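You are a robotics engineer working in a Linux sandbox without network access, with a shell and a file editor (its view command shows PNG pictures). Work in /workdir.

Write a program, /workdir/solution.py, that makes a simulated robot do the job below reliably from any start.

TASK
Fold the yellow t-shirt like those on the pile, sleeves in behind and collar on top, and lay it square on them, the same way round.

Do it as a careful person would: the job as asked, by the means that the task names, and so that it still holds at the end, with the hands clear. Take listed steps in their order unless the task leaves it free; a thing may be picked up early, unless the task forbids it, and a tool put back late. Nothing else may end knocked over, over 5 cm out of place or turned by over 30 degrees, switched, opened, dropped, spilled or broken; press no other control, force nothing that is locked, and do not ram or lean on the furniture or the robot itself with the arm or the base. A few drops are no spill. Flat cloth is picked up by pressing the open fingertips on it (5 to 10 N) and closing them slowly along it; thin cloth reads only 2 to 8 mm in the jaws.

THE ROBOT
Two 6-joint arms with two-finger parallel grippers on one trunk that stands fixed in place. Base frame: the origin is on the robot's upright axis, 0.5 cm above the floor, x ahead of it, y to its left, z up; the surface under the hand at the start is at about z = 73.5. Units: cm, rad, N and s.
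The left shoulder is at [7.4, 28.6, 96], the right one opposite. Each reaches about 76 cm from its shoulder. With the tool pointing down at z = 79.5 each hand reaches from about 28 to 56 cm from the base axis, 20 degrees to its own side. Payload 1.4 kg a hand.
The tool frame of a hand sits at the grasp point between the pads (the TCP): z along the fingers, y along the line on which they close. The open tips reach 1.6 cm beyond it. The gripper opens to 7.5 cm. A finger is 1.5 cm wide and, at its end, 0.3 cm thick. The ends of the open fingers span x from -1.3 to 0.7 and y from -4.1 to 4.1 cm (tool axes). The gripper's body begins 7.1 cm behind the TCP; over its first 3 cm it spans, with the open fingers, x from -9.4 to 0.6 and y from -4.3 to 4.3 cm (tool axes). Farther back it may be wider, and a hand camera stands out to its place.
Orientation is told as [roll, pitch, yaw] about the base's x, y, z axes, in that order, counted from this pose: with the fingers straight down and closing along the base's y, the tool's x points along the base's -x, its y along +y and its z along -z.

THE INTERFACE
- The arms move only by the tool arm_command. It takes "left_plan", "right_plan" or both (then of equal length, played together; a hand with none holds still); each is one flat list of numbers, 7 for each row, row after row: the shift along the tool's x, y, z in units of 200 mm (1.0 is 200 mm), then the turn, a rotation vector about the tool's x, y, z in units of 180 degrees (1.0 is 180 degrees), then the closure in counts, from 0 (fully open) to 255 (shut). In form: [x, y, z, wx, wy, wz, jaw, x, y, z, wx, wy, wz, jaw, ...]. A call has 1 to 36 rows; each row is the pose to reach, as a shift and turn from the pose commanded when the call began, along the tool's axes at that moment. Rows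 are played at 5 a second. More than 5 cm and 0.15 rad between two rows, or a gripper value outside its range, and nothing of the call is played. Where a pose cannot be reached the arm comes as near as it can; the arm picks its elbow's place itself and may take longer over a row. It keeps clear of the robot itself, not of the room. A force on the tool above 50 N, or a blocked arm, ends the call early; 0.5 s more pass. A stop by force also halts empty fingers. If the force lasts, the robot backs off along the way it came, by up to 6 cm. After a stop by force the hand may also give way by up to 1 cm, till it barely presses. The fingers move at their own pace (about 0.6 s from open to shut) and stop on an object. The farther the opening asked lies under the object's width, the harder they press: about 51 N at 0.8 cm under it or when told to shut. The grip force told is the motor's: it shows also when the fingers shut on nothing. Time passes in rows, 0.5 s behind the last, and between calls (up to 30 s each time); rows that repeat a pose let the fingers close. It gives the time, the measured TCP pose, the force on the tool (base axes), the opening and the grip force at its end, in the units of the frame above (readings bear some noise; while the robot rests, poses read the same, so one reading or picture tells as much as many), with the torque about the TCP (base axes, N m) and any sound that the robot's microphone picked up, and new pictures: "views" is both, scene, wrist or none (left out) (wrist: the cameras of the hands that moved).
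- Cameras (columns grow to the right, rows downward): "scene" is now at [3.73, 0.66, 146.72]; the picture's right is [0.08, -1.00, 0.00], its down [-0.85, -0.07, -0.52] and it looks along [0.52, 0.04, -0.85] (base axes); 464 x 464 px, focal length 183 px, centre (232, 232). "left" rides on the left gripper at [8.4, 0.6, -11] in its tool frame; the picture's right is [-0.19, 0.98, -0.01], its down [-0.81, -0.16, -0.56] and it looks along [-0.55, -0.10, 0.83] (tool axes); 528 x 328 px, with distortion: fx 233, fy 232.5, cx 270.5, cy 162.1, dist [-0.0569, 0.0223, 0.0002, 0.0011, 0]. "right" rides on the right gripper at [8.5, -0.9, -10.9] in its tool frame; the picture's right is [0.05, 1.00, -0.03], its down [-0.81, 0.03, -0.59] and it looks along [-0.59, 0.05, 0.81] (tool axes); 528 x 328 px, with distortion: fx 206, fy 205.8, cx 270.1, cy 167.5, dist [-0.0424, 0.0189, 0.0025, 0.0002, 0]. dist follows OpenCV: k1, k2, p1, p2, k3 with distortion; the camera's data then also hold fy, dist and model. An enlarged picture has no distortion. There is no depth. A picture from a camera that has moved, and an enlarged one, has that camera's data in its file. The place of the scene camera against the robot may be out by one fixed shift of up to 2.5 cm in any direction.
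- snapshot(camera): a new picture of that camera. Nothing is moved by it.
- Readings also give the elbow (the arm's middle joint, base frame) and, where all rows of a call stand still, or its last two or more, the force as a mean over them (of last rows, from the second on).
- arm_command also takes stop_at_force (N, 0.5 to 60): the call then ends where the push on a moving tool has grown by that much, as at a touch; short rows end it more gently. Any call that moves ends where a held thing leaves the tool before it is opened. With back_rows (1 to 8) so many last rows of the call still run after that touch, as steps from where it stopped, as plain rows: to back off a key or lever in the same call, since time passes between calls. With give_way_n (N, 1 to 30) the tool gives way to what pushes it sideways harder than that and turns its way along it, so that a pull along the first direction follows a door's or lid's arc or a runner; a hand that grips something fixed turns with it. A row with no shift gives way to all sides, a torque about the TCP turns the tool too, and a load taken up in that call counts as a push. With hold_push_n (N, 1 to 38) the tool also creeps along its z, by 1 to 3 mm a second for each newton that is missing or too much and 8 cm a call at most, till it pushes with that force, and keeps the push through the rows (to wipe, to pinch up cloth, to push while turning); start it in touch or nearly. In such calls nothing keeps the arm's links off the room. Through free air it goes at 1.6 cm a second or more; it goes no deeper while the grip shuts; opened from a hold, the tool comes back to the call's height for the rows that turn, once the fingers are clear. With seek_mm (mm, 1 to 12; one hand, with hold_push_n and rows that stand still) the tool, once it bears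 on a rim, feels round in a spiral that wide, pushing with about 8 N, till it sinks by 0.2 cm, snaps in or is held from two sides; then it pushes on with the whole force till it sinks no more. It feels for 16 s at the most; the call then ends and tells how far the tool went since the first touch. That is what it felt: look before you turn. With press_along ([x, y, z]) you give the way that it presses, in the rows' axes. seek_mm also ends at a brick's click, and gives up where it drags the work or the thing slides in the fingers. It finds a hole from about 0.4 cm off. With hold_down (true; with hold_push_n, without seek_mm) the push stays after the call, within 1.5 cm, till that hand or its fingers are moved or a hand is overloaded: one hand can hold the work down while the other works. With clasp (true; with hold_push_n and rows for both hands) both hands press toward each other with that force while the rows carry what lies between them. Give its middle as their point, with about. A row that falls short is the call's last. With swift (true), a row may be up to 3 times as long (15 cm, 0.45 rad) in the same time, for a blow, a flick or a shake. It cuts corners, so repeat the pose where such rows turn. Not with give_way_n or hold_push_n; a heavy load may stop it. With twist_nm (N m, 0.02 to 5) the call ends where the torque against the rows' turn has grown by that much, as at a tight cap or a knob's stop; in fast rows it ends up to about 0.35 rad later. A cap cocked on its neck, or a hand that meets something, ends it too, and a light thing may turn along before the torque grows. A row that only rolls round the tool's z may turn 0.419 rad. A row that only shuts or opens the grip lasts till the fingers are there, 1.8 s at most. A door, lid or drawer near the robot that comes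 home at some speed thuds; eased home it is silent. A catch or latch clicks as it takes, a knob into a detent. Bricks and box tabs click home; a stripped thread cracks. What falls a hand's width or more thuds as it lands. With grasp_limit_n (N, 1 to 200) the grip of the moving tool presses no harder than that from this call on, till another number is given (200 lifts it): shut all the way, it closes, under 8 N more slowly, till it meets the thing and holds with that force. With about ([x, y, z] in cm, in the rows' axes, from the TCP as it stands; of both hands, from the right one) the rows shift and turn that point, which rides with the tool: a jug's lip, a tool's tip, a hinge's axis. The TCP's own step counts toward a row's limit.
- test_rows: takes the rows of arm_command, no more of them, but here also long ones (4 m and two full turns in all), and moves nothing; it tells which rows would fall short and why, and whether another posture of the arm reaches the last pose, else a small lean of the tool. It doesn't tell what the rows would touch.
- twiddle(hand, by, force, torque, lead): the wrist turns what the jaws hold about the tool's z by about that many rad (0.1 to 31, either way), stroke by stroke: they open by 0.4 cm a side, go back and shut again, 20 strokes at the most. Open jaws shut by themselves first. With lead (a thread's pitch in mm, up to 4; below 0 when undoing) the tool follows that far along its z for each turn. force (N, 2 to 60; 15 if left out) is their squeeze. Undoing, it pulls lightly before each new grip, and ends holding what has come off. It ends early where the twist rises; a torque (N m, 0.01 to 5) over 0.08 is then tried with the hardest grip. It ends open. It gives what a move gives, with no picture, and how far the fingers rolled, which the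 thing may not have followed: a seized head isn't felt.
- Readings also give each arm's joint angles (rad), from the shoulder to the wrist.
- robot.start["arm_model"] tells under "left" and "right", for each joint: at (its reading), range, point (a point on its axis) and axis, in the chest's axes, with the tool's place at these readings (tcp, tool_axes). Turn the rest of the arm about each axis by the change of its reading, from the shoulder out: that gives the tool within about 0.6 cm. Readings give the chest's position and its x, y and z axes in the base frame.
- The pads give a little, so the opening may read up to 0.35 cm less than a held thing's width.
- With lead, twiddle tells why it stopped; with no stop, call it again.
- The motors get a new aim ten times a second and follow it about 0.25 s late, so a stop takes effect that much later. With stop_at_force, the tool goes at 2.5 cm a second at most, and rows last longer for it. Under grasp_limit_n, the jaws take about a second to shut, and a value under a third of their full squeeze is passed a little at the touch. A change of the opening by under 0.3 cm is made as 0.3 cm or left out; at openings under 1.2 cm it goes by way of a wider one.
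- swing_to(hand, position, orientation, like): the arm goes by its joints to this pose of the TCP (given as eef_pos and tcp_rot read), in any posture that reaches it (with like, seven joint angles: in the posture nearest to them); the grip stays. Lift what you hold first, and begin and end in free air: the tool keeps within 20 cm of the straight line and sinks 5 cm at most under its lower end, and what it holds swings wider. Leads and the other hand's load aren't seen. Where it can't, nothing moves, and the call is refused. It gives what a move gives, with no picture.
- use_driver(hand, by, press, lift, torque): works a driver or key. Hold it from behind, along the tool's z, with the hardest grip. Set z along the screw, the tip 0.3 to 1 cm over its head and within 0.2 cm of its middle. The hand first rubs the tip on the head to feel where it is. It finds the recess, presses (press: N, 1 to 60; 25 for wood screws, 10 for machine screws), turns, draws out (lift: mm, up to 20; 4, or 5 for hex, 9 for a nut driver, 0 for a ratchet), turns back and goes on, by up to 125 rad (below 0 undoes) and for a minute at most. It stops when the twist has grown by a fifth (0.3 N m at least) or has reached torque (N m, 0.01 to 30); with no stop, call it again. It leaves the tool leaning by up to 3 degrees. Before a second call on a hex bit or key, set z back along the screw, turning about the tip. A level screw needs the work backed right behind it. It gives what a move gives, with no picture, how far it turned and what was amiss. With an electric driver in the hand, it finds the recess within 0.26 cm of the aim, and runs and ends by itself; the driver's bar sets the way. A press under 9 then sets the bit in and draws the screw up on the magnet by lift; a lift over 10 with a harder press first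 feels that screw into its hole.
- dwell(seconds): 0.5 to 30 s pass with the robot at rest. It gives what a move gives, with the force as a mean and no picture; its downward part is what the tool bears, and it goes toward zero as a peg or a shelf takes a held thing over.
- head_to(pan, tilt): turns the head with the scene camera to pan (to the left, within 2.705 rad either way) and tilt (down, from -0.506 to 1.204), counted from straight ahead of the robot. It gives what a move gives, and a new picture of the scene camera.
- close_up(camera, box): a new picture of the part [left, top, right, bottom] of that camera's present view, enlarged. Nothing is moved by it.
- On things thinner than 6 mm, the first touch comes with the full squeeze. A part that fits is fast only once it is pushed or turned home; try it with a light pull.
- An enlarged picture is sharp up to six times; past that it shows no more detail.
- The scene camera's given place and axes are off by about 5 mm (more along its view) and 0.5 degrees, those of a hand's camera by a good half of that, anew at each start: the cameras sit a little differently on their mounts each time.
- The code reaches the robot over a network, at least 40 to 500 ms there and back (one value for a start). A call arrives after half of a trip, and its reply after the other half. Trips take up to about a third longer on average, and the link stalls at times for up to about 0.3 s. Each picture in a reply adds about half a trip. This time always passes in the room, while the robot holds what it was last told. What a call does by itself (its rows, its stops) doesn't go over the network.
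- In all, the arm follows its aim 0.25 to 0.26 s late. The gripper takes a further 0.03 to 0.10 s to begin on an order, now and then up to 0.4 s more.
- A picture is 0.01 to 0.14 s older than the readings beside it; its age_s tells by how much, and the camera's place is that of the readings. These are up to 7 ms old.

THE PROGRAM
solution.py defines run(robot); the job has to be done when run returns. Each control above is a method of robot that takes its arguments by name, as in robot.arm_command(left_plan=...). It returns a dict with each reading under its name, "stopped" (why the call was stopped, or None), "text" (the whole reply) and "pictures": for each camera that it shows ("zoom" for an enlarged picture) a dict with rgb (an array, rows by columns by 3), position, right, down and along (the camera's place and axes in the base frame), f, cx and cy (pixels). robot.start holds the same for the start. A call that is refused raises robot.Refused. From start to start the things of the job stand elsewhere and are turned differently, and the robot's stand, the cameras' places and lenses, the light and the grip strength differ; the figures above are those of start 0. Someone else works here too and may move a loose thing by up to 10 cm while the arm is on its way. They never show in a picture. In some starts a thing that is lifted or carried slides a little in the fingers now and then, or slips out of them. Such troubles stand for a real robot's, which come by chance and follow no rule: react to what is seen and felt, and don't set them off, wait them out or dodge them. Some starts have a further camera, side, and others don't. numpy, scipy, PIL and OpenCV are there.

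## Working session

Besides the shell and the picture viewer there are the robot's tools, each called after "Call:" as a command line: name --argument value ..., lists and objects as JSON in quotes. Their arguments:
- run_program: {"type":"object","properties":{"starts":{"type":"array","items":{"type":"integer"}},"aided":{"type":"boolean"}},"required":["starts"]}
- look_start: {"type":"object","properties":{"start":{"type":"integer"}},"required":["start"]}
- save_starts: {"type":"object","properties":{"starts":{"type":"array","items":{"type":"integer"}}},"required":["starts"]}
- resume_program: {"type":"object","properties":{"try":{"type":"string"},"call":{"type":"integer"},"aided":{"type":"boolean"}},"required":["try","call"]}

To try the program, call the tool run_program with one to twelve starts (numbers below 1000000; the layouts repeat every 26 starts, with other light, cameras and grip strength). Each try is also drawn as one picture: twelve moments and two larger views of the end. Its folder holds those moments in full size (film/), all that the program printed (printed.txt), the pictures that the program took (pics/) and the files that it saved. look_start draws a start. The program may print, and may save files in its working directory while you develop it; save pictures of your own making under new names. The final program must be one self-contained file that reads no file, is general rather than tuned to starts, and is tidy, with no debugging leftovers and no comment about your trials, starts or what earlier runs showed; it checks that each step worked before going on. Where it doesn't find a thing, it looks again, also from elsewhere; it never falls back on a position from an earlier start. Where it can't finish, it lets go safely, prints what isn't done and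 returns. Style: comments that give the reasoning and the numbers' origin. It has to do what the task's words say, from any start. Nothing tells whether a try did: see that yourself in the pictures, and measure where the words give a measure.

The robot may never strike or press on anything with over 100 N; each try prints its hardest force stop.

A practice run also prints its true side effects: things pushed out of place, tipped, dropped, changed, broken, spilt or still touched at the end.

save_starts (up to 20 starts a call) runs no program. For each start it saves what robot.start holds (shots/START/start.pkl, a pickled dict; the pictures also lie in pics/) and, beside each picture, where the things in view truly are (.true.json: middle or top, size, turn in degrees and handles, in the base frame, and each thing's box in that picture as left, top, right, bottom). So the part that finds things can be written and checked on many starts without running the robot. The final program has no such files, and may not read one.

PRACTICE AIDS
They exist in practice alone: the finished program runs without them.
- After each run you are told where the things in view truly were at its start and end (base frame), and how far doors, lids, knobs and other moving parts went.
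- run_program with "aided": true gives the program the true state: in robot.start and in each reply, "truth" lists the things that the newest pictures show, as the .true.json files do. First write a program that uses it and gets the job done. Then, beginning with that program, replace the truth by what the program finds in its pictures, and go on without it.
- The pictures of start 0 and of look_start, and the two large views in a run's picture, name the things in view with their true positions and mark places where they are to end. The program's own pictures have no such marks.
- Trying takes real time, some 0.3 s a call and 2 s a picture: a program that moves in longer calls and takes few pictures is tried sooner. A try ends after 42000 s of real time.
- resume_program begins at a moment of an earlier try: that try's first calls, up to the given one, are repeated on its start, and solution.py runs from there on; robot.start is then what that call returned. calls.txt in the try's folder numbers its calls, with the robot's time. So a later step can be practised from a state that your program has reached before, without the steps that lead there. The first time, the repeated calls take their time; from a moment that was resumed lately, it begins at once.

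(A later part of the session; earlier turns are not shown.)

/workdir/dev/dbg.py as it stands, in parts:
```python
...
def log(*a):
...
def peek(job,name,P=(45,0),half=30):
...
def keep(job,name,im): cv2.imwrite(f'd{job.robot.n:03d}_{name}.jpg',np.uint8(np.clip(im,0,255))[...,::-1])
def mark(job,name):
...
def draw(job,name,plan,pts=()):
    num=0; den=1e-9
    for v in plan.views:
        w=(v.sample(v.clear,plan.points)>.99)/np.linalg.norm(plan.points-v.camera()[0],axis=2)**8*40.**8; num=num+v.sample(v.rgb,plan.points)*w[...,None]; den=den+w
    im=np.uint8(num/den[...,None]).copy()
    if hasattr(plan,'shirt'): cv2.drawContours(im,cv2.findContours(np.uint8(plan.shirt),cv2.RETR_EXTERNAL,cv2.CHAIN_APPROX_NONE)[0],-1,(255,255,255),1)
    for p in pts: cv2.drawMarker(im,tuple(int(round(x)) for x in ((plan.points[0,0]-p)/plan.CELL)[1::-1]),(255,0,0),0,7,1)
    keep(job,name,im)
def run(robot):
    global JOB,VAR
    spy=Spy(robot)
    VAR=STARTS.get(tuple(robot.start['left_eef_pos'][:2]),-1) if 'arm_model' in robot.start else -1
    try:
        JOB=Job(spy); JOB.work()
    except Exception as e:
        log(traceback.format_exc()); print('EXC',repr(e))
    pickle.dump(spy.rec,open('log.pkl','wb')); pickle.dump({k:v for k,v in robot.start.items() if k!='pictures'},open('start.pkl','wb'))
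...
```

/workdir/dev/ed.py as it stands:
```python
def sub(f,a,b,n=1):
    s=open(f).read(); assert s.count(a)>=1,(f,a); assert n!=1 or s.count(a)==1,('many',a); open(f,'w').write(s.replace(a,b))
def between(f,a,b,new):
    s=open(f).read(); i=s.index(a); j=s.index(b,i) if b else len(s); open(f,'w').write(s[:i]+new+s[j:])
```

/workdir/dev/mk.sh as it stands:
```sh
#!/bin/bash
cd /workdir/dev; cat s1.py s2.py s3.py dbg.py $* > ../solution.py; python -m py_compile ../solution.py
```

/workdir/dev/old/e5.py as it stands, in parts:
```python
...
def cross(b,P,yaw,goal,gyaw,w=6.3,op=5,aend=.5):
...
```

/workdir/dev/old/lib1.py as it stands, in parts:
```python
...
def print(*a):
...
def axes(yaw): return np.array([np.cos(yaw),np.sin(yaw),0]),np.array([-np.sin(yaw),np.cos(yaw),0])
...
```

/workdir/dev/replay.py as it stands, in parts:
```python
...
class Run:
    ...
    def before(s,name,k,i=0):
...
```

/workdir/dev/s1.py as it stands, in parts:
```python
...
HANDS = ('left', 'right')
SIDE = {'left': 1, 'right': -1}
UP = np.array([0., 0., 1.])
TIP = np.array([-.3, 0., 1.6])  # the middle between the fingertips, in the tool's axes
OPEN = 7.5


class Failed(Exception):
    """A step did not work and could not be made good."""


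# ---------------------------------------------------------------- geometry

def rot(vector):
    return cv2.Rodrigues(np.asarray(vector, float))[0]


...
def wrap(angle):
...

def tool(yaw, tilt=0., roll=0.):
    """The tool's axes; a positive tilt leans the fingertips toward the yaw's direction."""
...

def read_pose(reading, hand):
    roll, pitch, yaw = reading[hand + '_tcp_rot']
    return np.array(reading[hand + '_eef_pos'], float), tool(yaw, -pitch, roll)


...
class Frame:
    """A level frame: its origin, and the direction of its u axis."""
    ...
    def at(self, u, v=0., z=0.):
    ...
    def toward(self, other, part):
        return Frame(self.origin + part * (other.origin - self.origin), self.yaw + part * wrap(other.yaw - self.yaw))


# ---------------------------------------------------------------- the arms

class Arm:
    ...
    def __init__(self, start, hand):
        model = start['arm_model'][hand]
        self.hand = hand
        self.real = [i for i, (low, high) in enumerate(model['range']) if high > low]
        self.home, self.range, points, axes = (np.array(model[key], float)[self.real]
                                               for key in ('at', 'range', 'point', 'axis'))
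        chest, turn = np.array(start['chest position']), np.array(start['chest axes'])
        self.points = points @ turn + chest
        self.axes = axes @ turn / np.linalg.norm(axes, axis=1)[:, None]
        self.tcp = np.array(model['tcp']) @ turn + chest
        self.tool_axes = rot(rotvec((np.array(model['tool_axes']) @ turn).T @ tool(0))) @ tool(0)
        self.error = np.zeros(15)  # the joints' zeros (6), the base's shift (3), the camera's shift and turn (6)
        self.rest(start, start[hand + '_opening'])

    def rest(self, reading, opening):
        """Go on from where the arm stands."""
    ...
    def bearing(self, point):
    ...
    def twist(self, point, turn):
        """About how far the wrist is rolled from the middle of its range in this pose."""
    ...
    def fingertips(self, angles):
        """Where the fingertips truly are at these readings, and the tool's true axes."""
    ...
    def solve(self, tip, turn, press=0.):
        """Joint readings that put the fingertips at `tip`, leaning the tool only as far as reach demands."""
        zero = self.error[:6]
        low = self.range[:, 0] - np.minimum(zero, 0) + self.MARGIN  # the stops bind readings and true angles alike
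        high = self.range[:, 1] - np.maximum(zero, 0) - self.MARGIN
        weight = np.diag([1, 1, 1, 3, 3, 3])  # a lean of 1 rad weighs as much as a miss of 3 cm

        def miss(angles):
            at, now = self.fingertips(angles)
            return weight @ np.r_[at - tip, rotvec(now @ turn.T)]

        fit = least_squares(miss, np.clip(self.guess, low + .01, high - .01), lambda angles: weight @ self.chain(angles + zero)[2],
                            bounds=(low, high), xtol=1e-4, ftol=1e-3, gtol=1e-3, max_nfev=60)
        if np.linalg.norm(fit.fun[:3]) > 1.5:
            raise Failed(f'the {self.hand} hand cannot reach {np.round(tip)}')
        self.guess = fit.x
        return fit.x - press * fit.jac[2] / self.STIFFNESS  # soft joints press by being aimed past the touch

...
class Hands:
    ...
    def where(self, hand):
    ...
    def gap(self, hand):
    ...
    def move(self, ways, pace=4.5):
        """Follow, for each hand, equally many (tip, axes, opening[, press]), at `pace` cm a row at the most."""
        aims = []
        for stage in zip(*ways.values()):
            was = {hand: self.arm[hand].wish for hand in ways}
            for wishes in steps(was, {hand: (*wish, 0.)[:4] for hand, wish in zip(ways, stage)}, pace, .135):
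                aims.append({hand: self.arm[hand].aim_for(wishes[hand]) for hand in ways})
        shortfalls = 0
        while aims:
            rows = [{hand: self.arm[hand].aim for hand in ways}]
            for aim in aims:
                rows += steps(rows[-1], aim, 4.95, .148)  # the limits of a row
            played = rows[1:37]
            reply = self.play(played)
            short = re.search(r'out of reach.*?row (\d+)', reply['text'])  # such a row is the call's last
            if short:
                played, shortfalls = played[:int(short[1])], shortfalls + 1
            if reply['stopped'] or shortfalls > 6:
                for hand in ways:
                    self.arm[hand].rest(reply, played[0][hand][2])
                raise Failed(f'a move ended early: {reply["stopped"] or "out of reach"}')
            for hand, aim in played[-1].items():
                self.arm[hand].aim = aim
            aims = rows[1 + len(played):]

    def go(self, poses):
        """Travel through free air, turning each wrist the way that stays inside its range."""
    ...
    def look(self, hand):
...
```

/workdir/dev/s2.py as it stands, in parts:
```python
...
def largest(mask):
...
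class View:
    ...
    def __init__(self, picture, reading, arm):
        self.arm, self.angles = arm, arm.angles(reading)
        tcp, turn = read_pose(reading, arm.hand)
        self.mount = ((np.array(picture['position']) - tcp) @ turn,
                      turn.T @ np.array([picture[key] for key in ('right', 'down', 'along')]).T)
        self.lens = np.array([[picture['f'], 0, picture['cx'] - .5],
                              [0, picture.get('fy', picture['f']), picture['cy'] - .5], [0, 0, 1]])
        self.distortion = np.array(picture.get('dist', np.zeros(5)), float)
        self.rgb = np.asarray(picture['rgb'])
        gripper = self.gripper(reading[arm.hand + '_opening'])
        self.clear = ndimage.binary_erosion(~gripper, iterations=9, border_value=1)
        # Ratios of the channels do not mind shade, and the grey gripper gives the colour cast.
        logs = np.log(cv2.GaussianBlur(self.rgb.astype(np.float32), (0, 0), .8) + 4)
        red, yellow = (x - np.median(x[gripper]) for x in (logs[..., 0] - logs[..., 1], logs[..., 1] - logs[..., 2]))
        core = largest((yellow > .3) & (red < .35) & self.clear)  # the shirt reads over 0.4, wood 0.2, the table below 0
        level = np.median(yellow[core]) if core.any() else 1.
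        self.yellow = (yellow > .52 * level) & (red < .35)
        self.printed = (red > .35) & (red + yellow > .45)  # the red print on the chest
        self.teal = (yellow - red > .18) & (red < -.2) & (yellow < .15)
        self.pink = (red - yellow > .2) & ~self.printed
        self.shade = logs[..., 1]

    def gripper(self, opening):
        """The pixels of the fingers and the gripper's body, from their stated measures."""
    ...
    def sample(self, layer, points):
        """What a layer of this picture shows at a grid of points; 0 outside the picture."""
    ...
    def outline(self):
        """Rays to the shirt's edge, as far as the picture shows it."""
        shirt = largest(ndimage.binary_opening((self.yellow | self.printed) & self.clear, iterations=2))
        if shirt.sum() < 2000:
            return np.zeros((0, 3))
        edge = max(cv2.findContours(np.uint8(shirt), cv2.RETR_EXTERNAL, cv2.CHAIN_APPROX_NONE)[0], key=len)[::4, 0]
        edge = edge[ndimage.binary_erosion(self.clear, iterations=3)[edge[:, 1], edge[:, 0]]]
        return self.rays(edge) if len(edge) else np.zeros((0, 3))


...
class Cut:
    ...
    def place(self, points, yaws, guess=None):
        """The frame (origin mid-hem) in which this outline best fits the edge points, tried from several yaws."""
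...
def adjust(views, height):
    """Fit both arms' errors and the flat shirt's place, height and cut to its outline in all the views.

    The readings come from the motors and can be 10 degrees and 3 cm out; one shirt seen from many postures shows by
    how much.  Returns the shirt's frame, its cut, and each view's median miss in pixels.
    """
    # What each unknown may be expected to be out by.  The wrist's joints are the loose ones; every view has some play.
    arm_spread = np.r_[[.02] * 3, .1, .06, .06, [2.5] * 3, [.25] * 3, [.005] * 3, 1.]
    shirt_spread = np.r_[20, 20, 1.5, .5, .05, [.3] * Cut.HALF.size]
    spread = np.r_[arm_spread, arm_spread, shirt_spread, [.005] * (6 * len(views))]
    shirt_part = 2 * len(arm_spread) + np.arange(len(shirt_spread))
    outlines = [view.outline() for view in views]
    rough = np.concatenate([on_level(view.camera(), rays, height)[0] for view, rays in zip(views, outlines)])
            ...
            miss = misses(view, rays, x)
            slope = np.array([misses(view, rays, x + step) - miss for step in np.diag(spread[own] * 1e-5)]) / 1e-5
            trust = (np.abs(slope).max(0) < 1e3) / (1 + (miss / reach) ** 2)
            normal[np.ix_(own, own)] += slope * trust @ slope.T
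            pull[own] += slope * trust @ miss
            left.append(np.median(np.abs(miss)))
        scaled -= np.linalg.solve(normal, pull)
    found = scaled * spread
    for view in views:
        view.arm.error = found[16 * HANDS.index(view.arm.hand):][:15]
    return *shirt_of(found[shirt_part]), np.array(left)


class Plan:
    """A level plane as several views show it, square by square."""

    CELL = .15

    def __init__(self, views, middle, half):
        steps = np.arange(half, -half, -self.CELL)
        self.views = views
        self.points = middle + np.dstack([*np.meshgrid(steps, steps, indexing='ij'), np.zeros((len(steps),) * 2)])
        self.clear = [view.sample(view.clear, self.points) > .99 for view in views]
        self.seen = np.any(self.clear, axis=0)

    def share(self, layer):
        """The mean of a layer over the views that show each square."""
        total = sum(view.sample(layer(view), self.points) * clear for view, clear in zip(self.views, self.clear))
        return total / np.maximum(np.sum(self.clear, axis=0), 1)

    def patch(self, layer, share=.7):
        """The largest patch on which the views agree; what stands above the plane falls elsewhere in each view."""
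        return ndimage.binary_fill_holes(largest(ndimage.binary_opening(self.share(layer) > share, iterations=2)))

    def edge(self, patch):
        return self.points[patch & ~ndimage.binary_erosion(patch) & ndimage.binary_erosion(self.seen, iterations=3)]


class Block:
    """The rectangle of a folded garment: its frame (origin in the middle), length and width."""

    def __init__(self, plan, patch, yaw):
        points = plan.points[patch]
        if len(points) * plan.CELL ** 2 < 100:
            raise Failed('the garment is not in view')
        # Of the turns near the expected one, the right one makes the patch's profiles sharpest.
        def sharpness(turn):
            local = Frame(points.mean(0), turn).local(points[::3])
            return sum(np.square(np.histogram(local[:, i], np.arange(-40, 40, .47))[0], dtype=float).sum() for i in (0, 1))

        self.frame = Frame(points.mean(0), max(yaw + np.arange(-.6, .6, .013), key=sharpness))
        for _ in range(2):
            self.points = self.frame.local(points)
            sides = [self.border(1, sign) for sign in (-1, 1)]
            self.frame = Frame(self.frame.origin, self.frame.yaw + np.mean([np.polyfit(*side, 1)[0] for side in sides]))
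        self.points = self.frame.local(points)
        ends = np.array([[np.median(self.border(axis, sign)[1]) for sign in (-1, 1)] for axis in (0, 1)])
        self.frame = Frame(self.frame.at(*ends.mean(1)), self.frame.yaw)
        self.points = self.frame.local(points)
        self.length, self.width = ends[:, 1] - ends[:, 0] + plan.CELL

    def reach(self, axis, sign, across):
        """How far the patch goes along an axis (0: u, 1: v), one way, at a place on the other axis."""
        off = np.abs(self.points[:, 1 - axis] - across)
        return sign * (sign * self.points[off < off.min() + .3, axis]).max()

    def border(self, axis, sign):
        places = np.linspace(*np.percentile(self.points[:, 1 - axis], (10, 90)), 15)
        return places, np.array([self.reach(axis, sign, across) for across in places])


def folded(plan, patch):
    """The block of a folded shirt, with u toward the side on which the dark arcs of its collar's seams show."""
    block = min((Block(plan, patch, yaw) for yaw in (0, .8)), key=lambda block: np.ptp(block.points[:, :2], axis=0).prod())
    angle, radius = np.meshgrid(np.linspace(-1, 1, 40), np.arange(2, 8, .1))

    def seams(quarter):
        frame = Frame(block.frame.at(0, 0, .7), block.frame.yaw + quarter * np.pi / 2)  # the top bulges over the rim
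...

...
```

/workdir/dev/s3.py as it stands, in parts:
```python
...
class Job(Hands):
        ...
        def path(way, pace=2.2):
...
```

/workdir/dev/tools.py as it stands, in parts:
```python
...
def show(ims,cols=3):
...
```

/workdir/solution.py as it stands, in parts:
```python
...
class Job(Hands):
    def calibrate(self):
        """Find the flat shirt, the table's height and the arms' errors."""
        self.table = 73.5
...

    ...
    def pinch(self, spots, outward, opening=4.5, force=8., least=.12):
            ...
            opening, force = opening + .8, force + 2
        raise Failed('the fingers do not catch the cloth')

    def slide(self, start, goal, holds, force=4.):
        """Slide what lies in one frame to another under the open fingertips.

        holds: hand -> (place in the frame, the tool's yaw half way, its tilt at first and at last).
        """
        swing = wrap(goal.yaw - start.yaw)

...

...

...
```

View /workdir/dev/v.png

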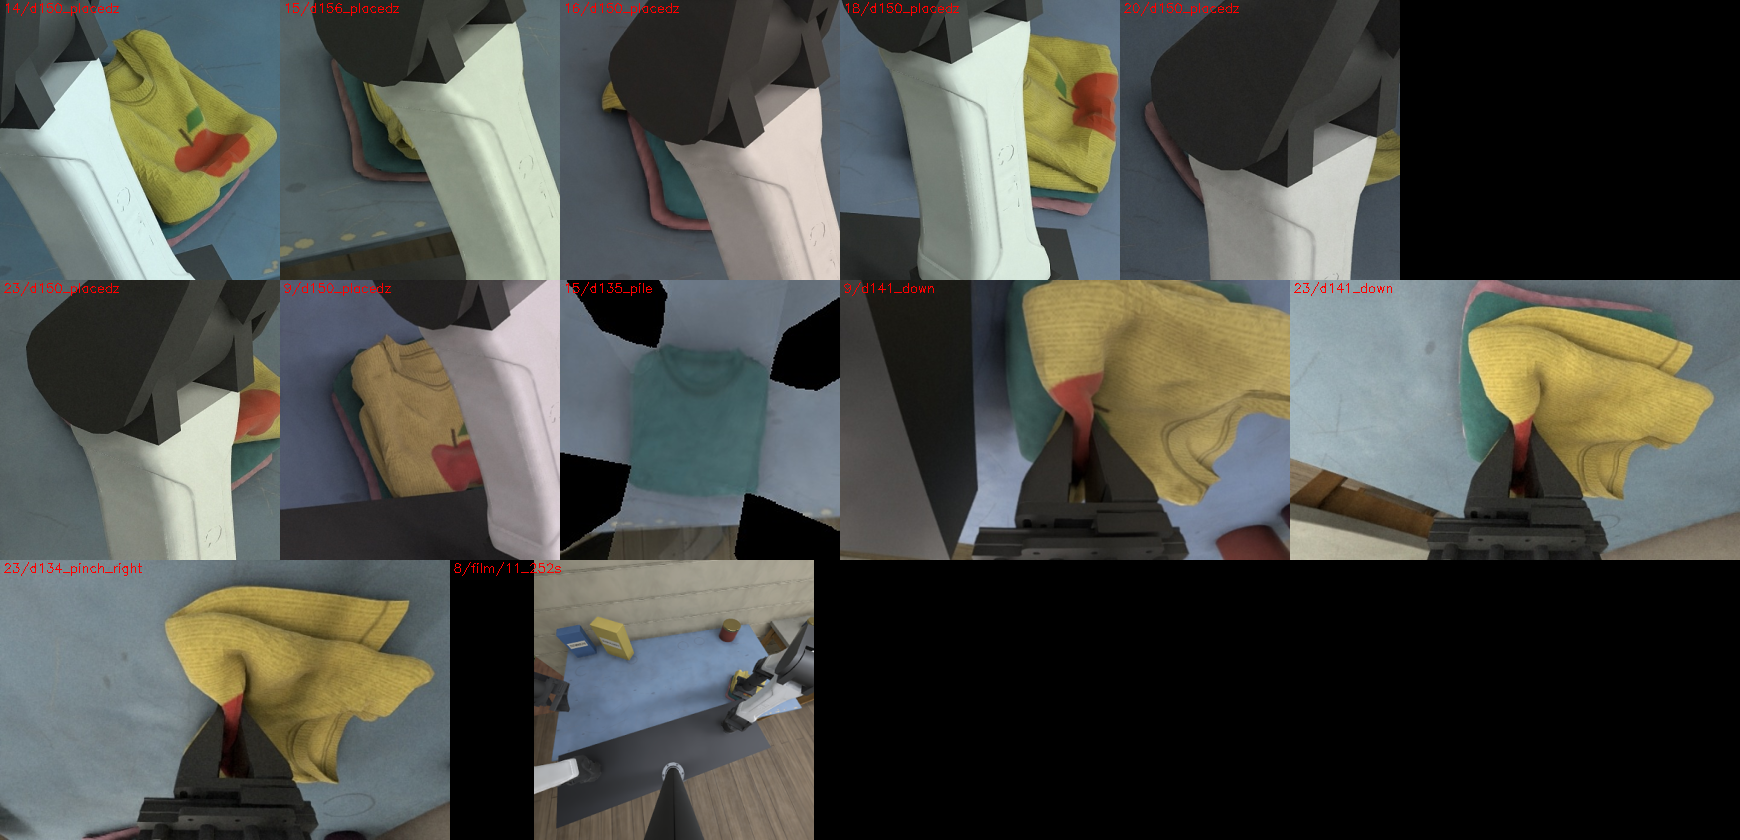

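```bash
cd /workdir/dev
python - <<'EOF'
from ed import *
between('s2.py','class Plan:','class Block:','''class Plan:
    """A level plane as several views show it, square by square, with the patch that one garment covers."""

    CELL = .15

    def __init__(self, views, middle, half, garment='shirt', agreement=.7):
        ticks = np.arange(half, -half, -self.CELL)
        self.views, self.middle, self.garment = views, middle, garment
        self.points = middle + np.dstack([*np.meshgrid(ticks, ticks, indexing='ij'), np.zeros((len(ticks),) * 2)])
        clear = [view.sample(view.clear, self.points) > .99 for view in views]
        votes = sum(view.sample(getattr(view, garment), self.points) * mask for view, mask in zip(views, clear))
        self.seen = np.any(clear, axis=0)
        # What stands above the plane falls elsewhere in each view, so the views must agree.
        self.patch = ndimage.binary_fill_holes(largest(ndimage.binary_opening(votes > agreement * sum(clear), iterations=2)))
        self.inside = self.points[self.patch]
        self.area = len(self.inside) * self.CELL ** 2

    def edge(self):
        return self.points[self.patch & ~ndimage.binary_erosion(self.patch) & ndimage.binary_erosion(self.seen, iterations=3)][::3]

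    def change(self, view, near, radius):
        """The area round a point in which a new view contradicts the patch, by more than parallax could."""
        points = self.points
        counts = (view.sample(view.clear, points) > .99) & self.seen & (np.linalg.norm((points - near)[..., :2], axis=2) < radius)
        garment = getattr(view, self.garment)
        gone = (ndimage.distance_transform_edt(self.patch, self.CELL) > 1.5) & (view.sample(garment | view.shirt, points) < .5)
        come = (ndimage.distance_transform_edt(~self.patch, self.CELL) > 2.5) & (view.sample(garment, points) > .5)
        return (counts & (gone | come)).sum() * self.CELL ** 2


''')
sub('s2.py','''    def __init__(self, plan, patch, yaw):
        points = plan.points[patch]
        if len(points) * plan.CELL ** 2 < 100:
            raise Failed('the garment is not in view')
''','''    def __init__(self, plan, yaw):
        points = plan.inside

''')
sub('s2.py',"""        self.yellow = (yellow > .52 * level) & (red < .35)
        self.printed = (red > .35) & (red + yellow > .45)  # the red print on the chest
""","""        printed = (red > .35) & (red + yellow > .45)  # the red print on the chest
        self.shirt = (yellow > .52 * level) & (red < .35) | printed
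""")
sub('s2.py',"""        self.teal = (yellow - red > .18) & (red < -.2) & (yellow < .15)
        self.pink = (red - yellow > .2) & ~self.printed
""","""        self.pile = (yellow - red > .18) & (red < -.2) & (yellow < .15)  # the teal shirt on top
""")
sub('s2.py',"(self.yellow | self.printed) & self.clear","self.shirt & self.clear")
between('s2.py','def folded(',None,'''def collar_scores(plan, block):
    """For each side of a folded shirt, from +u to the left, how dark the arcs of a collar's seams show there."""
    angle, radius = np.meshgrid(np.linspace(-1, 1, 40), np.arange(2, 8, .1))
    scores = []
    for quarter, half in enumerate((block.length / 2, block.width / 2) * 2):
        frame = Frame(block.frame.at(0, 0, .7), block.frame.yaw + quarter * np.pi / 2)  # the top bulges over the rim
        arcs = frame.origin + np.dstack([half - radius * np.cos(angle), radius * np.sin(angle), 0 * angle]) @ frame.axes.T
        darkest = []
        for view in plan.views:
            shade, clear = (np.array([view.sample(layer, arcs + frame.v * v) for v in (-.5, 0, .5)])
                            for layer in (view.shade, view.clear & getattr(view, plan.garment)))
            dips = ndimage.gaussian_filter1d(shade, 6, axis=1) - ndimage.gaussian_filter1d(shade, 1.5, axis=1)
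            darkest.append(np.median(dips * (ndimage.minimum_filter1d(clear, 21, axis=1) > .5), axis=2).max())
        scores.append(np.mean(darkest))
    return np.array(scores)


''')
sub('dbg.py',"if hasattr(plan,'shirt'): cv2.drawContours(im,cv2.findContours(np.uint8(plan.shirt)","cv2.drawContours(im,cv2.findContours(np.uint8(plan.patch)")
EOF
cat > t.py <<'EOF'
from replay import *
ims=[]
for d in sorted(glob.glob('/workdir/runs/01[89]_start*')):
    r=Run(os.path.basename(d)); views=r.before('pile',5)
    p0=Plan(views[:2],np.array([40,-40,r.table+3]),35,'pile',.4); plan=Plan(views[2:],p0.inside.mean(0),18,'pile')
    b=min((Block(plan,y) for y in (0,.8)),key=lambda b:np.ptp(b.points[:,:2],axis=0).prod())
    # colour margins
    c=[]
    for v in views[2:3]:
        L=np.log(cv2.GaussianBlur(v.rgb.astype(np.float32),(0,0),.8)+4); g=v.gripper(7.5); red,yel=(x-np.median(x[g]) for x in (L[...,0]-L[...,1],L[...,1]-L[...,2]))
        ok=v.sample(v.clear,plan.points)>.99
        for m in (ndimage.binary_erosion(plan.patch,iterations=8)&ok, ndimage.binary_dilation(plan.patch,iterations=40)&~ndimage.binary_dilation(plan.patch,iterations=25)&ok): c+=[np.median(v.sample(x,plan.points)[m]) for x in (red,yel)]
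    print(d[-11:],int(p0.area),np.array([b.length,b.width]),np.int32(1000*collar_scores(plan,b)),np.array(c))
EOF
python t.py; grep -l truly ../runs/019_start9/* 2>/dev/null
```

```text
018_start10 296 [16.46 17.95] [18 10 12 49] [-0.44 -0.08 -0.1  -0.22]
018_start11 300 [16.61 18.17] [14  8 13 48] [-0.42 -0.07 -0.14 -0.11]
018_start12 292 [16.54 18.16] [ 7 46 13  9] [-0.4  -0.07 -0.14 -0.19]
018_start14 254 [17.81 16.66] [49 11 10  7] [-0.45 -0.12 -0.16 -0.17]
018_start15 286 [16.5 18.1] [10  8 11 47] [-0.36 -0.12 -0.09 -0.17]
018_start17 306 [16.81 18.47] [12 10 15 46] [-0.41 -0.02 -0.16 -0.11]
018_start18 314 [16.95 18.56] [11 49 11  9] [-0.48 -0.09 -0.11 -0.21]
018_start21 304 [18.39 16.5 ] [51 12  9 12] [-0.52 -0.03 -0.18 -0.19]
/018_start8 174 [16.62 18.09] [13 12 16 42] [-0.38 -0.11 -0.14 -0.2 ]
/018_start9 245 [18.51 16.72] [45 12  8  9] [-0.39 -0.03 -0.13 -0.21]
019_start13 302 [18.18 16.59] [50 14  9  8] [-0.43  0.01 -0.07 -0.16]
019_start14 249 [18.2  16.64] [47 14 10 10] [-0.43 -0.07 -0.16 -0.14]
019_start15 286 [18.21 16.66] [47 10  6  9] [-0.34 -0.09 -0.08 -0.15]
019_start16 306 [18.45 16.67] [47 14  9 10] [-0.5  -0.06 -0.16 -0.13]
019_start18 315 [16.96 18.52] [ 9 50 12  8] [-0.47 -0.04 -0.11 -0.17]
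019_start19 310 [18.32 16.81] [48 12  8 11] [-0.49 -0.02 -0.17 -0.11]
019_start20 279 [16.26 17.7 ] [15  9 10 41] [-0.34 -0.11 -0.08 -0.16]
019_start23 310 [17.99 16.66] [47  7 10  7] [-0.47  0.01 -0.12 -0.12]
/019_start8 175 [18.11 16.56] [49 15  9 14] [-0.34 -0.03 -0.12 -0.14]
/019_start9 240 [18.35 16.57] [45 14  7  9] [-0.38 -0.02 -0.14 -0.2 ]
../runs/019_start9/solution.py
```

```bash
cd /workdir/dev; cp s3.py old/s3_019.py; cat > s3.py <<'EOF'
# ---------------------------------------------------------------- handling cloth

class Handler(Hands):
    """Looks at cloth, slides it, pinches it and folds it.  A spot is a point with the tool's axes for it."""

    table = 73.5  # as stated; calibration finds the true height

    def above(self, x, y, height):
        return np.array([x, y, self.table + height])

    def aside(self, hand):
        self.go({hand: (self.above(32, 34 * SIDE[hand], 24), tool(-.6 * SIDE[hand], .2), OPEN)})

    def survey(self, middle, height):
        """The plan of the shirt near a point, from the sides and from the front."""
        for _ in range(3):
            x, y = np.clip(middle[:2], (36, -10), (54, 10))  # where both arms have room
            views = []
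            for back, out, yaw, tilt in ((0, 20, -1.57, 0), (min(12, x - 28), 13, -.3, .1)):
                self.go({hand: (self.above(x - back, y + out * side, 22.5), tool(yaw * side, tilt), OPEN)
                         for hand, side in SIDE.items()})
                views += [self.look(hand) for hand in HANDS]
            plan = Plan(views, self.above(*middle[:2], height), 36)
            if plan.area > 150 and np.linalg.norm(plan.inside.mean(0) - plan.middle) < 9:
                return plan
            middle = plan.inside.mean(0) if plan.area > 50 else np.array([44, 0]) - .5 * (middle[:2] - np.array([44, 0]))
        raise Failed('the shirt is not to be seen')

    def circle(self, middle, height, garment):
        """The plan of a folded garment, from three sides with the right hand."""
        middle, arm, views = self.above(*middle[:2], height), self.arm['right'], []
        for yaw in arm.bearing(middle) + np.array([1.6, 0, -1.6]) * np.copysign(1, arm.twist(*arm.wish[:2])):
            self.go({'right': (Frame(middle, yaw).at(-4, 0, 19), tool(yaw, -.05), OPEN)})
            views.append(self.look('right'))
        return Plan(views, middle, 22, garment)

    def check_unmoved(self, plan, hands, radius=10):
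        for hand in hands:
            view = self.look(hand); log('  change', plan.change(view, self.where(hand)[0], radius))  #dbg
            if plan.change(self.look(hand), self.where(hand)[0], radius) > 15:
                raise Again(f'the {plan.garment} has moved')

    def set_down(self, plan, spots, opening):
        """Press the open fingertips on each hand's spot; returns the spots at the height felt."""
        self.go({hand: (point + UP * 7, turn, opening) for hand, (point, turn) in spots.items()})
        self.move({hand: [(point + UP * 3, turn, opening)] for hand, (point, turn) in spots.items()}, 1.8)
        self.check_unmoved(plan, spots)
        # Friction leaves the joints some millimetres short of their aim, as the readings show.
        spots = {hand: (point + (point - self.where(hand)[0]) * [.6, .6, 0], turn) for hand, (point, turn) in spots.items()}
        self.move({hand: [(*spot, opening), (*spot, opening, 6)] for hand, spot in spots.items()}, 1)
        return {hand: (np.r_[point[:2], self.where(hand)[0][2]], turn) for hand, (point, turn) in spots.items()}

    def pinch(self, plan, spots, outward, opening, least=HELD):
        """Gather cloth until the jaws read at least `least`.

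        One finger holds the cloth down on the spot while the other comes in from `outward`, so the garment is not
        dragged; with no such direction both close on the spot.
        """
        for attempt in range(3):
            down = self.set_down(plan, {hand: (point + outward * opening / 2, turn) for hand, (point, turn) in spots.items()}, opening)
            gaps = (*np.arange(opening, 1.2, -.6), 0)
            self.move({hand: [(point + outward * (gap - opening) / 2, turn, gap, 8 + attempt) for gap in gaps]
                       for hand, (point, turn) in down.items()})
            spots = {hand: (point - outward * .4, turn) for hand, (point, turn) in spots.items()
                     if self.gap(hand) < (least if attempt < 2 else HELD)}
            if not spots:
                return
            log('RETRY', {h: int(100 * self.gap(h)) for h in spots})  #dbg
            self.move({hand: [(down[hand][0] + UP * z, down[hand][1], opening) for z in (.3, 4)] for hand in spots}, 1)
            opening = min(opening + .9, OPEN)
        raise Again('the fingers do not catch the cloth')

    def haul(self, ways, pace=2.):
        """Move with cloth in the jaws."""
        self.move(ways, pace)
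        if min(map(self.gap, ways)) < HELD:
            raise Again('the cloth slipped out of the fingers')

    def let_go(self):
        """Bring down what the hands hold, open them and lift them clear."""
        holding = {hand: arm.wish[:2] for hand, arm in self.arm.items() if HELD < self.gap(hand) < 1.5}
        self.move({hand: [(np.minimum(tip, self.above(*tip[:2], 7)), turn, 0)] for hand, (tip, turn) in holding.items()}, 2)
        low = {hand: arm.wish[:2] for hand, arm in self.arm.items() if arm.wish[0][2] < self.table + 12}
        self.move({hand: [(tip + UP * z, turn, max(self.gap(hand), 4)) for z in (1, 10)] for hand, (tip, turn) in low.items()}, 2)

    def slide(self, plan, start, goal, holds, force):
        """Slide what lies in one frame to another under the open fingertips.

        holds: hand -> (its place in the frame, the tool's yaw half way, its tilt at first and at last).
        """
        swing = wrap(goal.yaw - start.yaw)
        parts = np.linspace(0, 1, 17)
        ways = {hand: [(start.toward(goal, part).at(*place), tool(yaw + swing * (part - .5), np.interp(part, (0, 1), tilts)))
                       for part in parts] for hand, (place, yaw, *tilts) in holds.items()}
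        down = self.set_down(plan, {hand: way[0] for hand, way in ways.items()}, OPEN)
        self.move({hand: [(np.r_[point[:2], down[hand][0][2]], turn, OPEN, force) for point, turn in way]
                   for hand, way in ways.items()}, 2.5)
        self.move({hand: [(way[-1][0] + [0, out * SIDE[hand], z], way[-1][1], OPEN) for out, z in ((0, 3), (3, 9))]
                   for hand, way in ways.items()})

    def fold_over(self, spots, ends, heights):
        """Carry the pinched edge over in an arc, let it go, and stroke what the jaws had gathered flat."""
        arcs, strokes = {}, {}
        for hand, (point, turn) in spots.items():
            span = ends[hand] - point
            ahead = span * [1, 1, 0] / np.linalg.norm(span[:2])
            arcs[hand] = [(point + span * (1 - np.cos(a)) / 2 + UP * heights[hand] * np.sin(a),
                           rot(np.cross(ahead, UP) * .1 * a) @ turn, 0) for a in np.linspace(0, np.pi, 11)[1:]]
            strokes[hand] = [(ends[hand] + ahead * far + UP * z, arcs[hand][-1][1], 2.5) for far, z in ((1, .3), (4.5, .6), (4.5, 8))]
        self.haul(arcs)
        for hand in spots: keep(self, 'over_' + hand, self.look(hand).rgb)  #dbg
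        self.move(strokes, 2)


# ---------------------------------------------------------------- the job

class Job(Handler):
    """The steps of the job.  Each begins with the latest plan of the shirt and ends with a new one."""

    def work(self):
        for step in (self.calibrate, self.find_pile, self.turn_sideways, self.turn_over, self.fold_second_side,
                     self.turn_lengthwise, self.fold_in_half, self.lay_on_pile, self.check_result):
            for attempt in range(4):
                try:
                    step()
                    break
                except Again as trouble:
                    log('AGAIN', step.__name__, trouble)  #dbg
                    if attempt == 3:
                        raise Failed(f'{step.__name__.replace("_", " ")}: {trouble}')
                    self.let_go()
                    if step != self.calibrate:
                        self.plan = self.survey(self.plan.inside.mean(0), self.plan.middle[2] - self.table)

    def calibrate(self):
        """Find the flat shirt, the table's height and the arms' errors."""
        # x, y to the hand's own side, height, yaw, tilt, roll: all round the shirt, so that every joint turns.
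        tour = [(33, 20, 20, -.8, .2, 0), (42, 17, 20, -1.57, 0, 0), (54, 12, 17, -2, .1, 0),
                (48, -5, 14, -1.4, 0, 0), (44, -14, 15, .8, 0, 0), (32, -8, 13, .5, .2, 0),
                (31, 2, 22, 0, .3, 0), (44, 4, 18, 0, 0, 0), (34, 14, 14, 0, .1, -.4)]
        views = []
        for hand, other in (HANDS, HANDS[::-1]):
            self.aside(other)
            side = SIDE[hand]
            for x, y, height, yaw, tilt, roll in tour:
                self.move({hand: [(self.above(x, y * side, height), tool(yaw * side, tilt, roll * side), OPEN)]})
                views.append(self.look(hand))
        views = [view for view in views if len(view.outline()) > 30]
        if len(views) < 12:
            raise Again('the shirt is not to be seen')
        errors, shirt, self.cut, misses = adjust(views, self.table)
        log('SHIRT', shirt.origin, np.degrees(shirt.yaw), self.cut.length, self.cut.side, misses, [np.degrees(e[:6]) for e in errors])  #dbg
        if np.percentile(misses, 80) > 1.5:  # pixels; a shirt that lay still fits within half of one
            raise Again('the pictures of the shirt do not agree')
        self.table = shirt.origin[2] - .3
        for hand, error in zip(HANDS, errors):
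            self.arm[hand].correct(error)
        self.plan = Plan(views, shirt.at(self.cut.length / 2), 36)

    def find_pile(self, near=None):
        """Find the pile's place, size and way round, to the right of the shirt."""
        self.aside('left')
        for shift in (0, 0, 7, -4):
            if near is None:
                views = []
                for x, y, yaw in ((36 + shift, -28, -1.3), (30 + shift, -42, -.5)):
                    self.go({'right': (self.above(x, y, 26), tool(yaw, .2), OPEN)})
                    views.append(self.look('right'))
                plan = Plan(views, self.above(40, -40, PILE_RIM), 35, 'pile', .4)
                if plan.area < 60:
                    continue
                near = plan.inside.mean(0)
            plan, near = self.circle(near, PILE_RIM, 'pile'), None
            if plan.area < 150:
                continue
            block = min((Block(plan, yaw) for yaw in (0, .8)), key=lambda block: np.ptp(block.points[:, :2], axis=0).prod())
            scores, near = collar_scores(plan, block), block.frame.origin
            draw(self, 'pile', plan); log('PILE', near, np.degrees(block.frame.yaw), block.length, block.width, scores * 1000)  #dbg
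            if np.linalg.norm(near - plan.middle) < 4 and scores.max() > 1.5 * np.sort(scores)[-2]:
                self.pile_plan, self.pile = plan, Block(plan, wrap(block.frame.yaw + scores.argmax() * np.pi / 2))
                self.fold = self.pile.width / 2 + .4  # the side folds' distance from the middle; a plan trims round rims
                return
        raise Failed('the pile and its collar are not to be made out')

    def turn_sideways(self):
        """Slide the shirt round, collar to the left: only then can both hands take the same side of it."""
        goal = Frame(self.above(46, 2, .3), np.radians(80))
        for _ in range(3):
            self.shirt = self.cut.place(self.plan.edge(), np.arange(0, 2 * np.pi, np.pi / 4))
            middle = Frame(self.shirt.at(self.cut.length / 2), self.shirt.yaw)
            if middle.near(goal, 5, .35):
                return
            self.slide(self.plan, middle, goal, {'left': ((10, 10), -.3, .3, .1), 'right': ((-12, -6), .4, 0, .2)}, 5)
            self.plan = self.survey(goal.origin, .4)
        raise Failed('the shirt does not slide round')

    def turn_over(self):
        """Lift the shirt by the near side's fold line, so that this side drops behind, and lay it face down."""
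        self.turn_sideways()
        shirt, line = self.shirt, self.fold + 2.3  # the ridge in the jaws later falls inward by its height
        stations = {'left': self.cut.length - 4.8, 'right': 2.5}
        spots = {hand: (shirt.at(u, line), inward(hand, shirt.yaw - np.pi / 2, .2)) for hand, u in stations.items()}
        draw(self, 'turned', self.plan, [s[0] for s in spots.values()]); mark(self, 'turned')  #dbg
        self.pinch(self.plan, spots, 0 * UP, 5, least=.28)  # front and back together; the front alone reads 0.2
        lay = Frame(self.above(60, -17, 0), np.pi / 2)

        def way(*points, gap=0):
            return {hand: [(lay.at(u, back, z), rot(lay.u * -lean) @ inward(hand, 0, .2), gap) for back, z, lean in points]
                    for hand, u in stations.items()}

        # It touches down close to the robot and is drawn out a little farther than it hangs, which lays it taut.
        hang = line + self.cut.half[:, 1].max() - 3.3
        self.haul({hand: [(point + UP * 3, turn, 0)] for hand, (point, turn) in spots.items()})
        self.haul(way((22, 15, .2), (24, 26, .45), (28, hang + 4, .6), (37, hang + 4, .6)), 3)
        self.robot.dwell(seconds=1)  # for the swing to die down
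        self.haul(way((34, hang, .6), (29, .89 * hang, .55), (21, .72 * hang, .5), (13, 15, .4), (6, 7, .35),
                      (2.5, 3, .35), (0, 1.3, .35)), 2.2)
        self.move(way((0, 1.7, .4), (-1, 4, .4), (-1, 10, .4), gap=3.3), 2.2)
        self.plan = self.survey(lay.at(self.cut.length / 2, 16), .4)
        self.shirt = Frame(lay.at(0, line, .3), lay.yaw)

    def fold_second_side(self):
        """Fold the near side over onto the back, by its cuff and its hem corner."""
        edge = self.plan.edge()
        across = self.shirt.local(edge)[:, 1]
        shirt = self.cut.place(edge[across > np.percentile(across, 10) + 3], [self.shirt.yaw], self.shirt)  # without the fold
        local = shirt.local(self.plan.inside)
        out = local @ [.3, 1, 0]
        cuff = local[out > out.max() - 1.5].mean(0)
        grips = {'left': (cuff[0] - .5, cuff[1] - 2.5), 'right': (2.5, reach(local, 1, 1, 2.5) - 2.8)}
        spots = {hand: (shirt.at(*grip), inward(hand, shirt.yaw - np.pi / 2, .2)) for hand, grip in grips.items()}
        draw(self, 'laid', self.plan, [s[0] for s in spots.values()] + [shirt.at(*c) for c in self.cut.corners]); mark(self, 'laid')  #dbg
        self.pinch(self.plan, spots, shirt.v, 4.2)
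        # The grips' mirror images, short by what the round fold takes up and the stroke adds.
        ends = {hand: shirt.at(u, 2 * self.fold - v + {'left': 2.8, 'right': 1.8}[hand], shirt.local(self.where(hand)[0])[2] + 1.6)
                for hand, (u, v) in grips.items()}
        self.fold_over(spots, ends, {hand: .55 * max(v - self.fold, 3) for hand, (u, v) in grips.items()})
        self.plan = self.survey(shirt.at(self.cut.length / 2), .5)
        draw(self, 'strip', self.plan); mark(self, 'strip')  #dbg
        local = shirt.local(self.plan.inside); log('EDGES', np.array([reach(local, 1, s, u) for s in (-1, 1) for u in (3, 18, 34)]))  #dbg
        strip = Block(self.plan, shirt.yaw)
        if np.ptp(strip.points[:, 1]) > 2 * self.fold + 4.5:
            raise Again('the side does not stay folded')
        self.shirt = strip.frame

    def turn_lengthwise(self):
        """Slide the strip round, collar toward the robot, so that the hands can take a shoulder each."""
        goal = Frame(self.above(45.3, -2, .5), np.pi + .05)
        for _ in range(3):
            self.shirt = Block(self.plan, self.plan.long_way(self.shirt.yaw)).frame
            if self.shirt.near(goal, 2.5, .2):
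                return
            # The cloth trails the fingers a little.  The hands end in line, so each keeps to its side and leans out.
            self.slide(self.plan, self.shirt, Frame(goal.at(.8), goal.yaw + .05),
                       {'left': ((9, -4.5, .5), .05, .3, -.4), 'right': ((-10, 4.5, .3), .3, .2, .45)}, 4)
            self.shirt = goal
            self.plan = self.survey(goal.origin, .5)
        raise Failed('the folded strip does not slide round')

    def fold_in_half(self):
        """Fold the collar end over onto the hem, which brings the collar on top and shuts the sleeves in."""
        self.turn_lengthwise()
        strip = Block(self.plan, self.shirt.yaw)
        frame, spots, ends = strip.frame, {}, {}
        for hand, side in SIDE.items():
            v = reach(strip.points, 1, -side, strip.length / 2 - 4) + side * 1.6
            spots[hand] = frame.at(reach(strip.points, 0, 1, v) - 2.8, v, .2), inward(hand, frame.yaw - np.pi, .45)
            # Short of the hem by what the jaws hold and the collar adds; spread, to keep the shoulders taut.
            ends[hand] = frame.at(reach(strip.points, 0, -1, v / 2) + 4.4, v - side * 1.2 - .6, 3)
        draw(self, 'strip2', self.plan, [s[0] for s in spots.values()]); mark(self, 'strip2')  #dbg
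        self.pinch(self.plan, spots, frame.u, 4.5)
        self.fold_over(spots, ends, dict.fromkeys(HANDS, 11))
        self.plan = self.survey(frame.at(-8), 1)
        peek(self, 'bundlez', frame.at(-10), 16); draw(self, 'bundle', self.plan); mark(self, 'bundle')  #dbg
        log('OVER', -frame.local(self.plan.inside)[:, 0].min() - strip.length / 2)  #dbg
        if Block(self.plan, frame.yaw - np.pi).length > .8 * strip.length:
            raise Again('the collar end did not come over')

    def lay_on_pile(self):
        """Take the bundle by the middle of its fold and lay it down from the collar end on.

        Only the right hand reaches the pile, and a bundle that is dragged onto it would ruck the top shirt.
        """
        self.find_pile(self.pile.frame.origin)
        bundle = Block(self.plan, self.shirt.yaw - np.pi)
        log('BUNDLE', bundle.length, bundle.width, np.degrees(bundle.frame.yaw))  #dbg
        here, there = bundle.frame, Frame(self.pile.frame.at(-1.5), self.pile.frame.yaw)
        grip = reach(bundle.points, 0, -1, 0) + [3.8, 4.6][VAR % 2]  # deep enough to catch the sleeves, which else swing out
        hang = bundle.points[:, 0].max() - grip
        # Of the two ways to hold the tool, the one that keeps the wrist in its range at both ends.
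        yaw = here.yaw + (np.pi / 2 if there.yaw < -.2 else -np.pi / 2)
        self.pinch(self.plan, {'right': (here.at(grip), tool(yaw))}, -here.u, 6.8, least=.5)
        log('GRIP', here.local(self.where('right')[0]) - [grip, 0, 0], int(100 * self.gap('right')))  #dbg
        held = here.axes.T @ self.where('right')[1]

        def pose(frame, back, z, gap=0):
            tip = frame.at(grip + back, 0, z)
            lean = np.clip((24 - tip[0]) / 14, 0, .45)  # the wrist stays off the robot's front, which reaches to x = 16
            return tip, rot([0, lean, 0]) @ frame.axes @ held, gap

        def lay(frame):
            # The collar lands just beyond its place and the hand goes round it in a quarter circle.
            arc = [(hang + 3, hang + 1)] + [(hang * (1 - np.sin(a)), 2 + (hang - 3) * np.cos(a)) for a in np.linspace(0, np.pi / 2, 7)]
            self.haul({'right': [pose(frame, *point) for point in arc]}, 1.5)
            keep(self, 'down', self.look('right').rgb)  #dbg
            self.move({'right': [pose(frame, *point) for point in ((-1.2, 2, 3), (-2.6, 2.3, 5), (-3, 4, 5), (-3, 10, 5))]}, 2)

        self.haul({'right': [pose(here, *point) for point in ((0, 3), (3, .6 * hang), (3, hang + 5))]})
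        self.haul({'right': [pose(here.toward(there, part), 3 + hang * part, hang + 5 - 2 * part) for part in np.linspace(.2, 1, 5)]}, 2.5)
        self.robot.dwell(seconds=.5)
        try:
            self.check_unmoved(self.pile_plan, ['right'], 30)
        except Again:
            self.haul({'right': [pose(there.toward(here, part), 3 + hang, hang + 5) for part in np.linspace(.2, 1, 5)]}, 2.5)
            lay(here)
            raise
        lay(there)

    def check_result(self):
        """Measure the shirt on the pile against the task's limits."""
        plan = self.circle(self.pile.frame.origin, PILE_RIM + 1.5, 'shirt')
        if plan.area < 150:
            raise Failed('the shirt is not on the pile')
        bundle = Block(plan, self.pile.frame.yaw)
        g = self.pile.frame; draw(self, 'placed', plan, [g.at(a * self.pile.length / 2, b * self.pile.width / 2) for a in (-1, 0, 1) for b in (-1, 0, 1)]); mark(self, 'placed')  #dbg
        log('PLACED', bundle.length, bundle.width, g.local(bundle.frame.origin)[:2], np.degrees(bundle.frame.yaw - g.yaw))  #dbg
        excess = np.abs([bundle.length - self.pile.length, bundle.width - self.pile.width])
        edges = np.abs(self.pile.frame.local(bundle.frame.origin)[:2]) + excess / 2
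        if max(*excess, *edges) > 2.5:
            raise Failed(f'the shirt lies on the pile, but is out by {excess.max():.1f} cm in size and {edges.max():.1f} cm at an edge')


EOF
python - <<'EOF'
from ed import *
f='s1.py'
sub(f,"OPEN = 7.5\n","OPEN = 7.5\nHELD = .1  # empty jaws read 0, one layer of the shirt 0.2\nPILE_RIM = 3.  # the height at which the upper of two folded shirts is widest\n")
sub(f,'''could not be made good."""
''','''could not be made good."""


class Again(Failed):
    """A step did not work, but may after a new look."""
''')
sub(f,"def read_pose(",'''def inward(hand, ahead, tilt):
    """Jaws that close along `ahead`, the wrist leaning out to its own side and so clear of the other hand."""
    return tool(ahead - SIDE[hand] * np.pi / 2, tilt)


def read_pose(''')
sub(f,"wrap(other.yaw - self.yaw))\n",'''wrap(other.yaw - self.yaw))

    def near(self, other, distance, angle):
        return np.linalg.norm((other.origin - self.origin)[:2]) < distance and abs(wrap(other.yaw - self.yaw)) < angle
''')
sub(f,"        self.rest(start, start[hand + '_opening'])\n",'''        self.margin = self.MARGIN + [0, 0, 0, .2, 0, 0]  # wider while the wrist's zero is unknown
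        self.rest(start, start[hand + '_opening'])

    def correct(self, error):
        self.error, self.margin = error, self.MARGIN
        self.wish = (*self.fingertips(self.guess), *self.wish[2:])
''')
sub(f,"+ self.MARGIN  # the stops","+ self.margin  # the stops"); sub(f,"0) - self.MARGIN","0) - self.margin")
sub(f,"raise Failed(f'a move ended early","raise Again(f'a move ended early")
f='s2.py'
sub(f,"""    for view in views:
        view.arm.error = found[16 * HANDS.index(view.arm.hand):][:15]
    return *shirt_of""","    return (found[:15], found[16:31]), *shirt_of")
sub(f,"Returns the shirt's frame, its cut,","Returns the two errors, the shirt's frame, its cut,")
sub(f,"(yellow - red > .18) & (red < -.2)","(yellow - red > .15) & (red < -.24)")
sub(f,"    def change(self",'''    def long_way(self, about):
        """The direction of the patch's length, of the two the one nearer to a given one."""
        x, y = np.linalg.eigh(np.cov(self.inside[:, :2].T))[1][:, 1]
        return about + wrap(2 * (np.arctan2(y, x) - about)) / 2

    def change(self''')
between(f,"    def reach(self","    def border(self","")
sub(f,"self.reach(axis, sign, across)","reach(self.points, axis, sign, across)")
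sub(f,"class Block:",'''def reach(points, axis, sign, across):
    """How far a patch's points go along an axis (0: u, 1: v), one way, at a place on the other axis."""
    off = np.abs(points[:, 1 - axis] - across)
    return sign * (sign * points[off < off.min() + .3, axis]).max()


class Block:''')
sub('dbg.py',"JOB=Job(spy); JOB.work()","JOB=Job(spy); JOB.work(); JOB.aside('right')")
EOF
./mk.sh; python -m pyflakes ../solution.py 2>/dev/null | head
```

```text
(no output)
```

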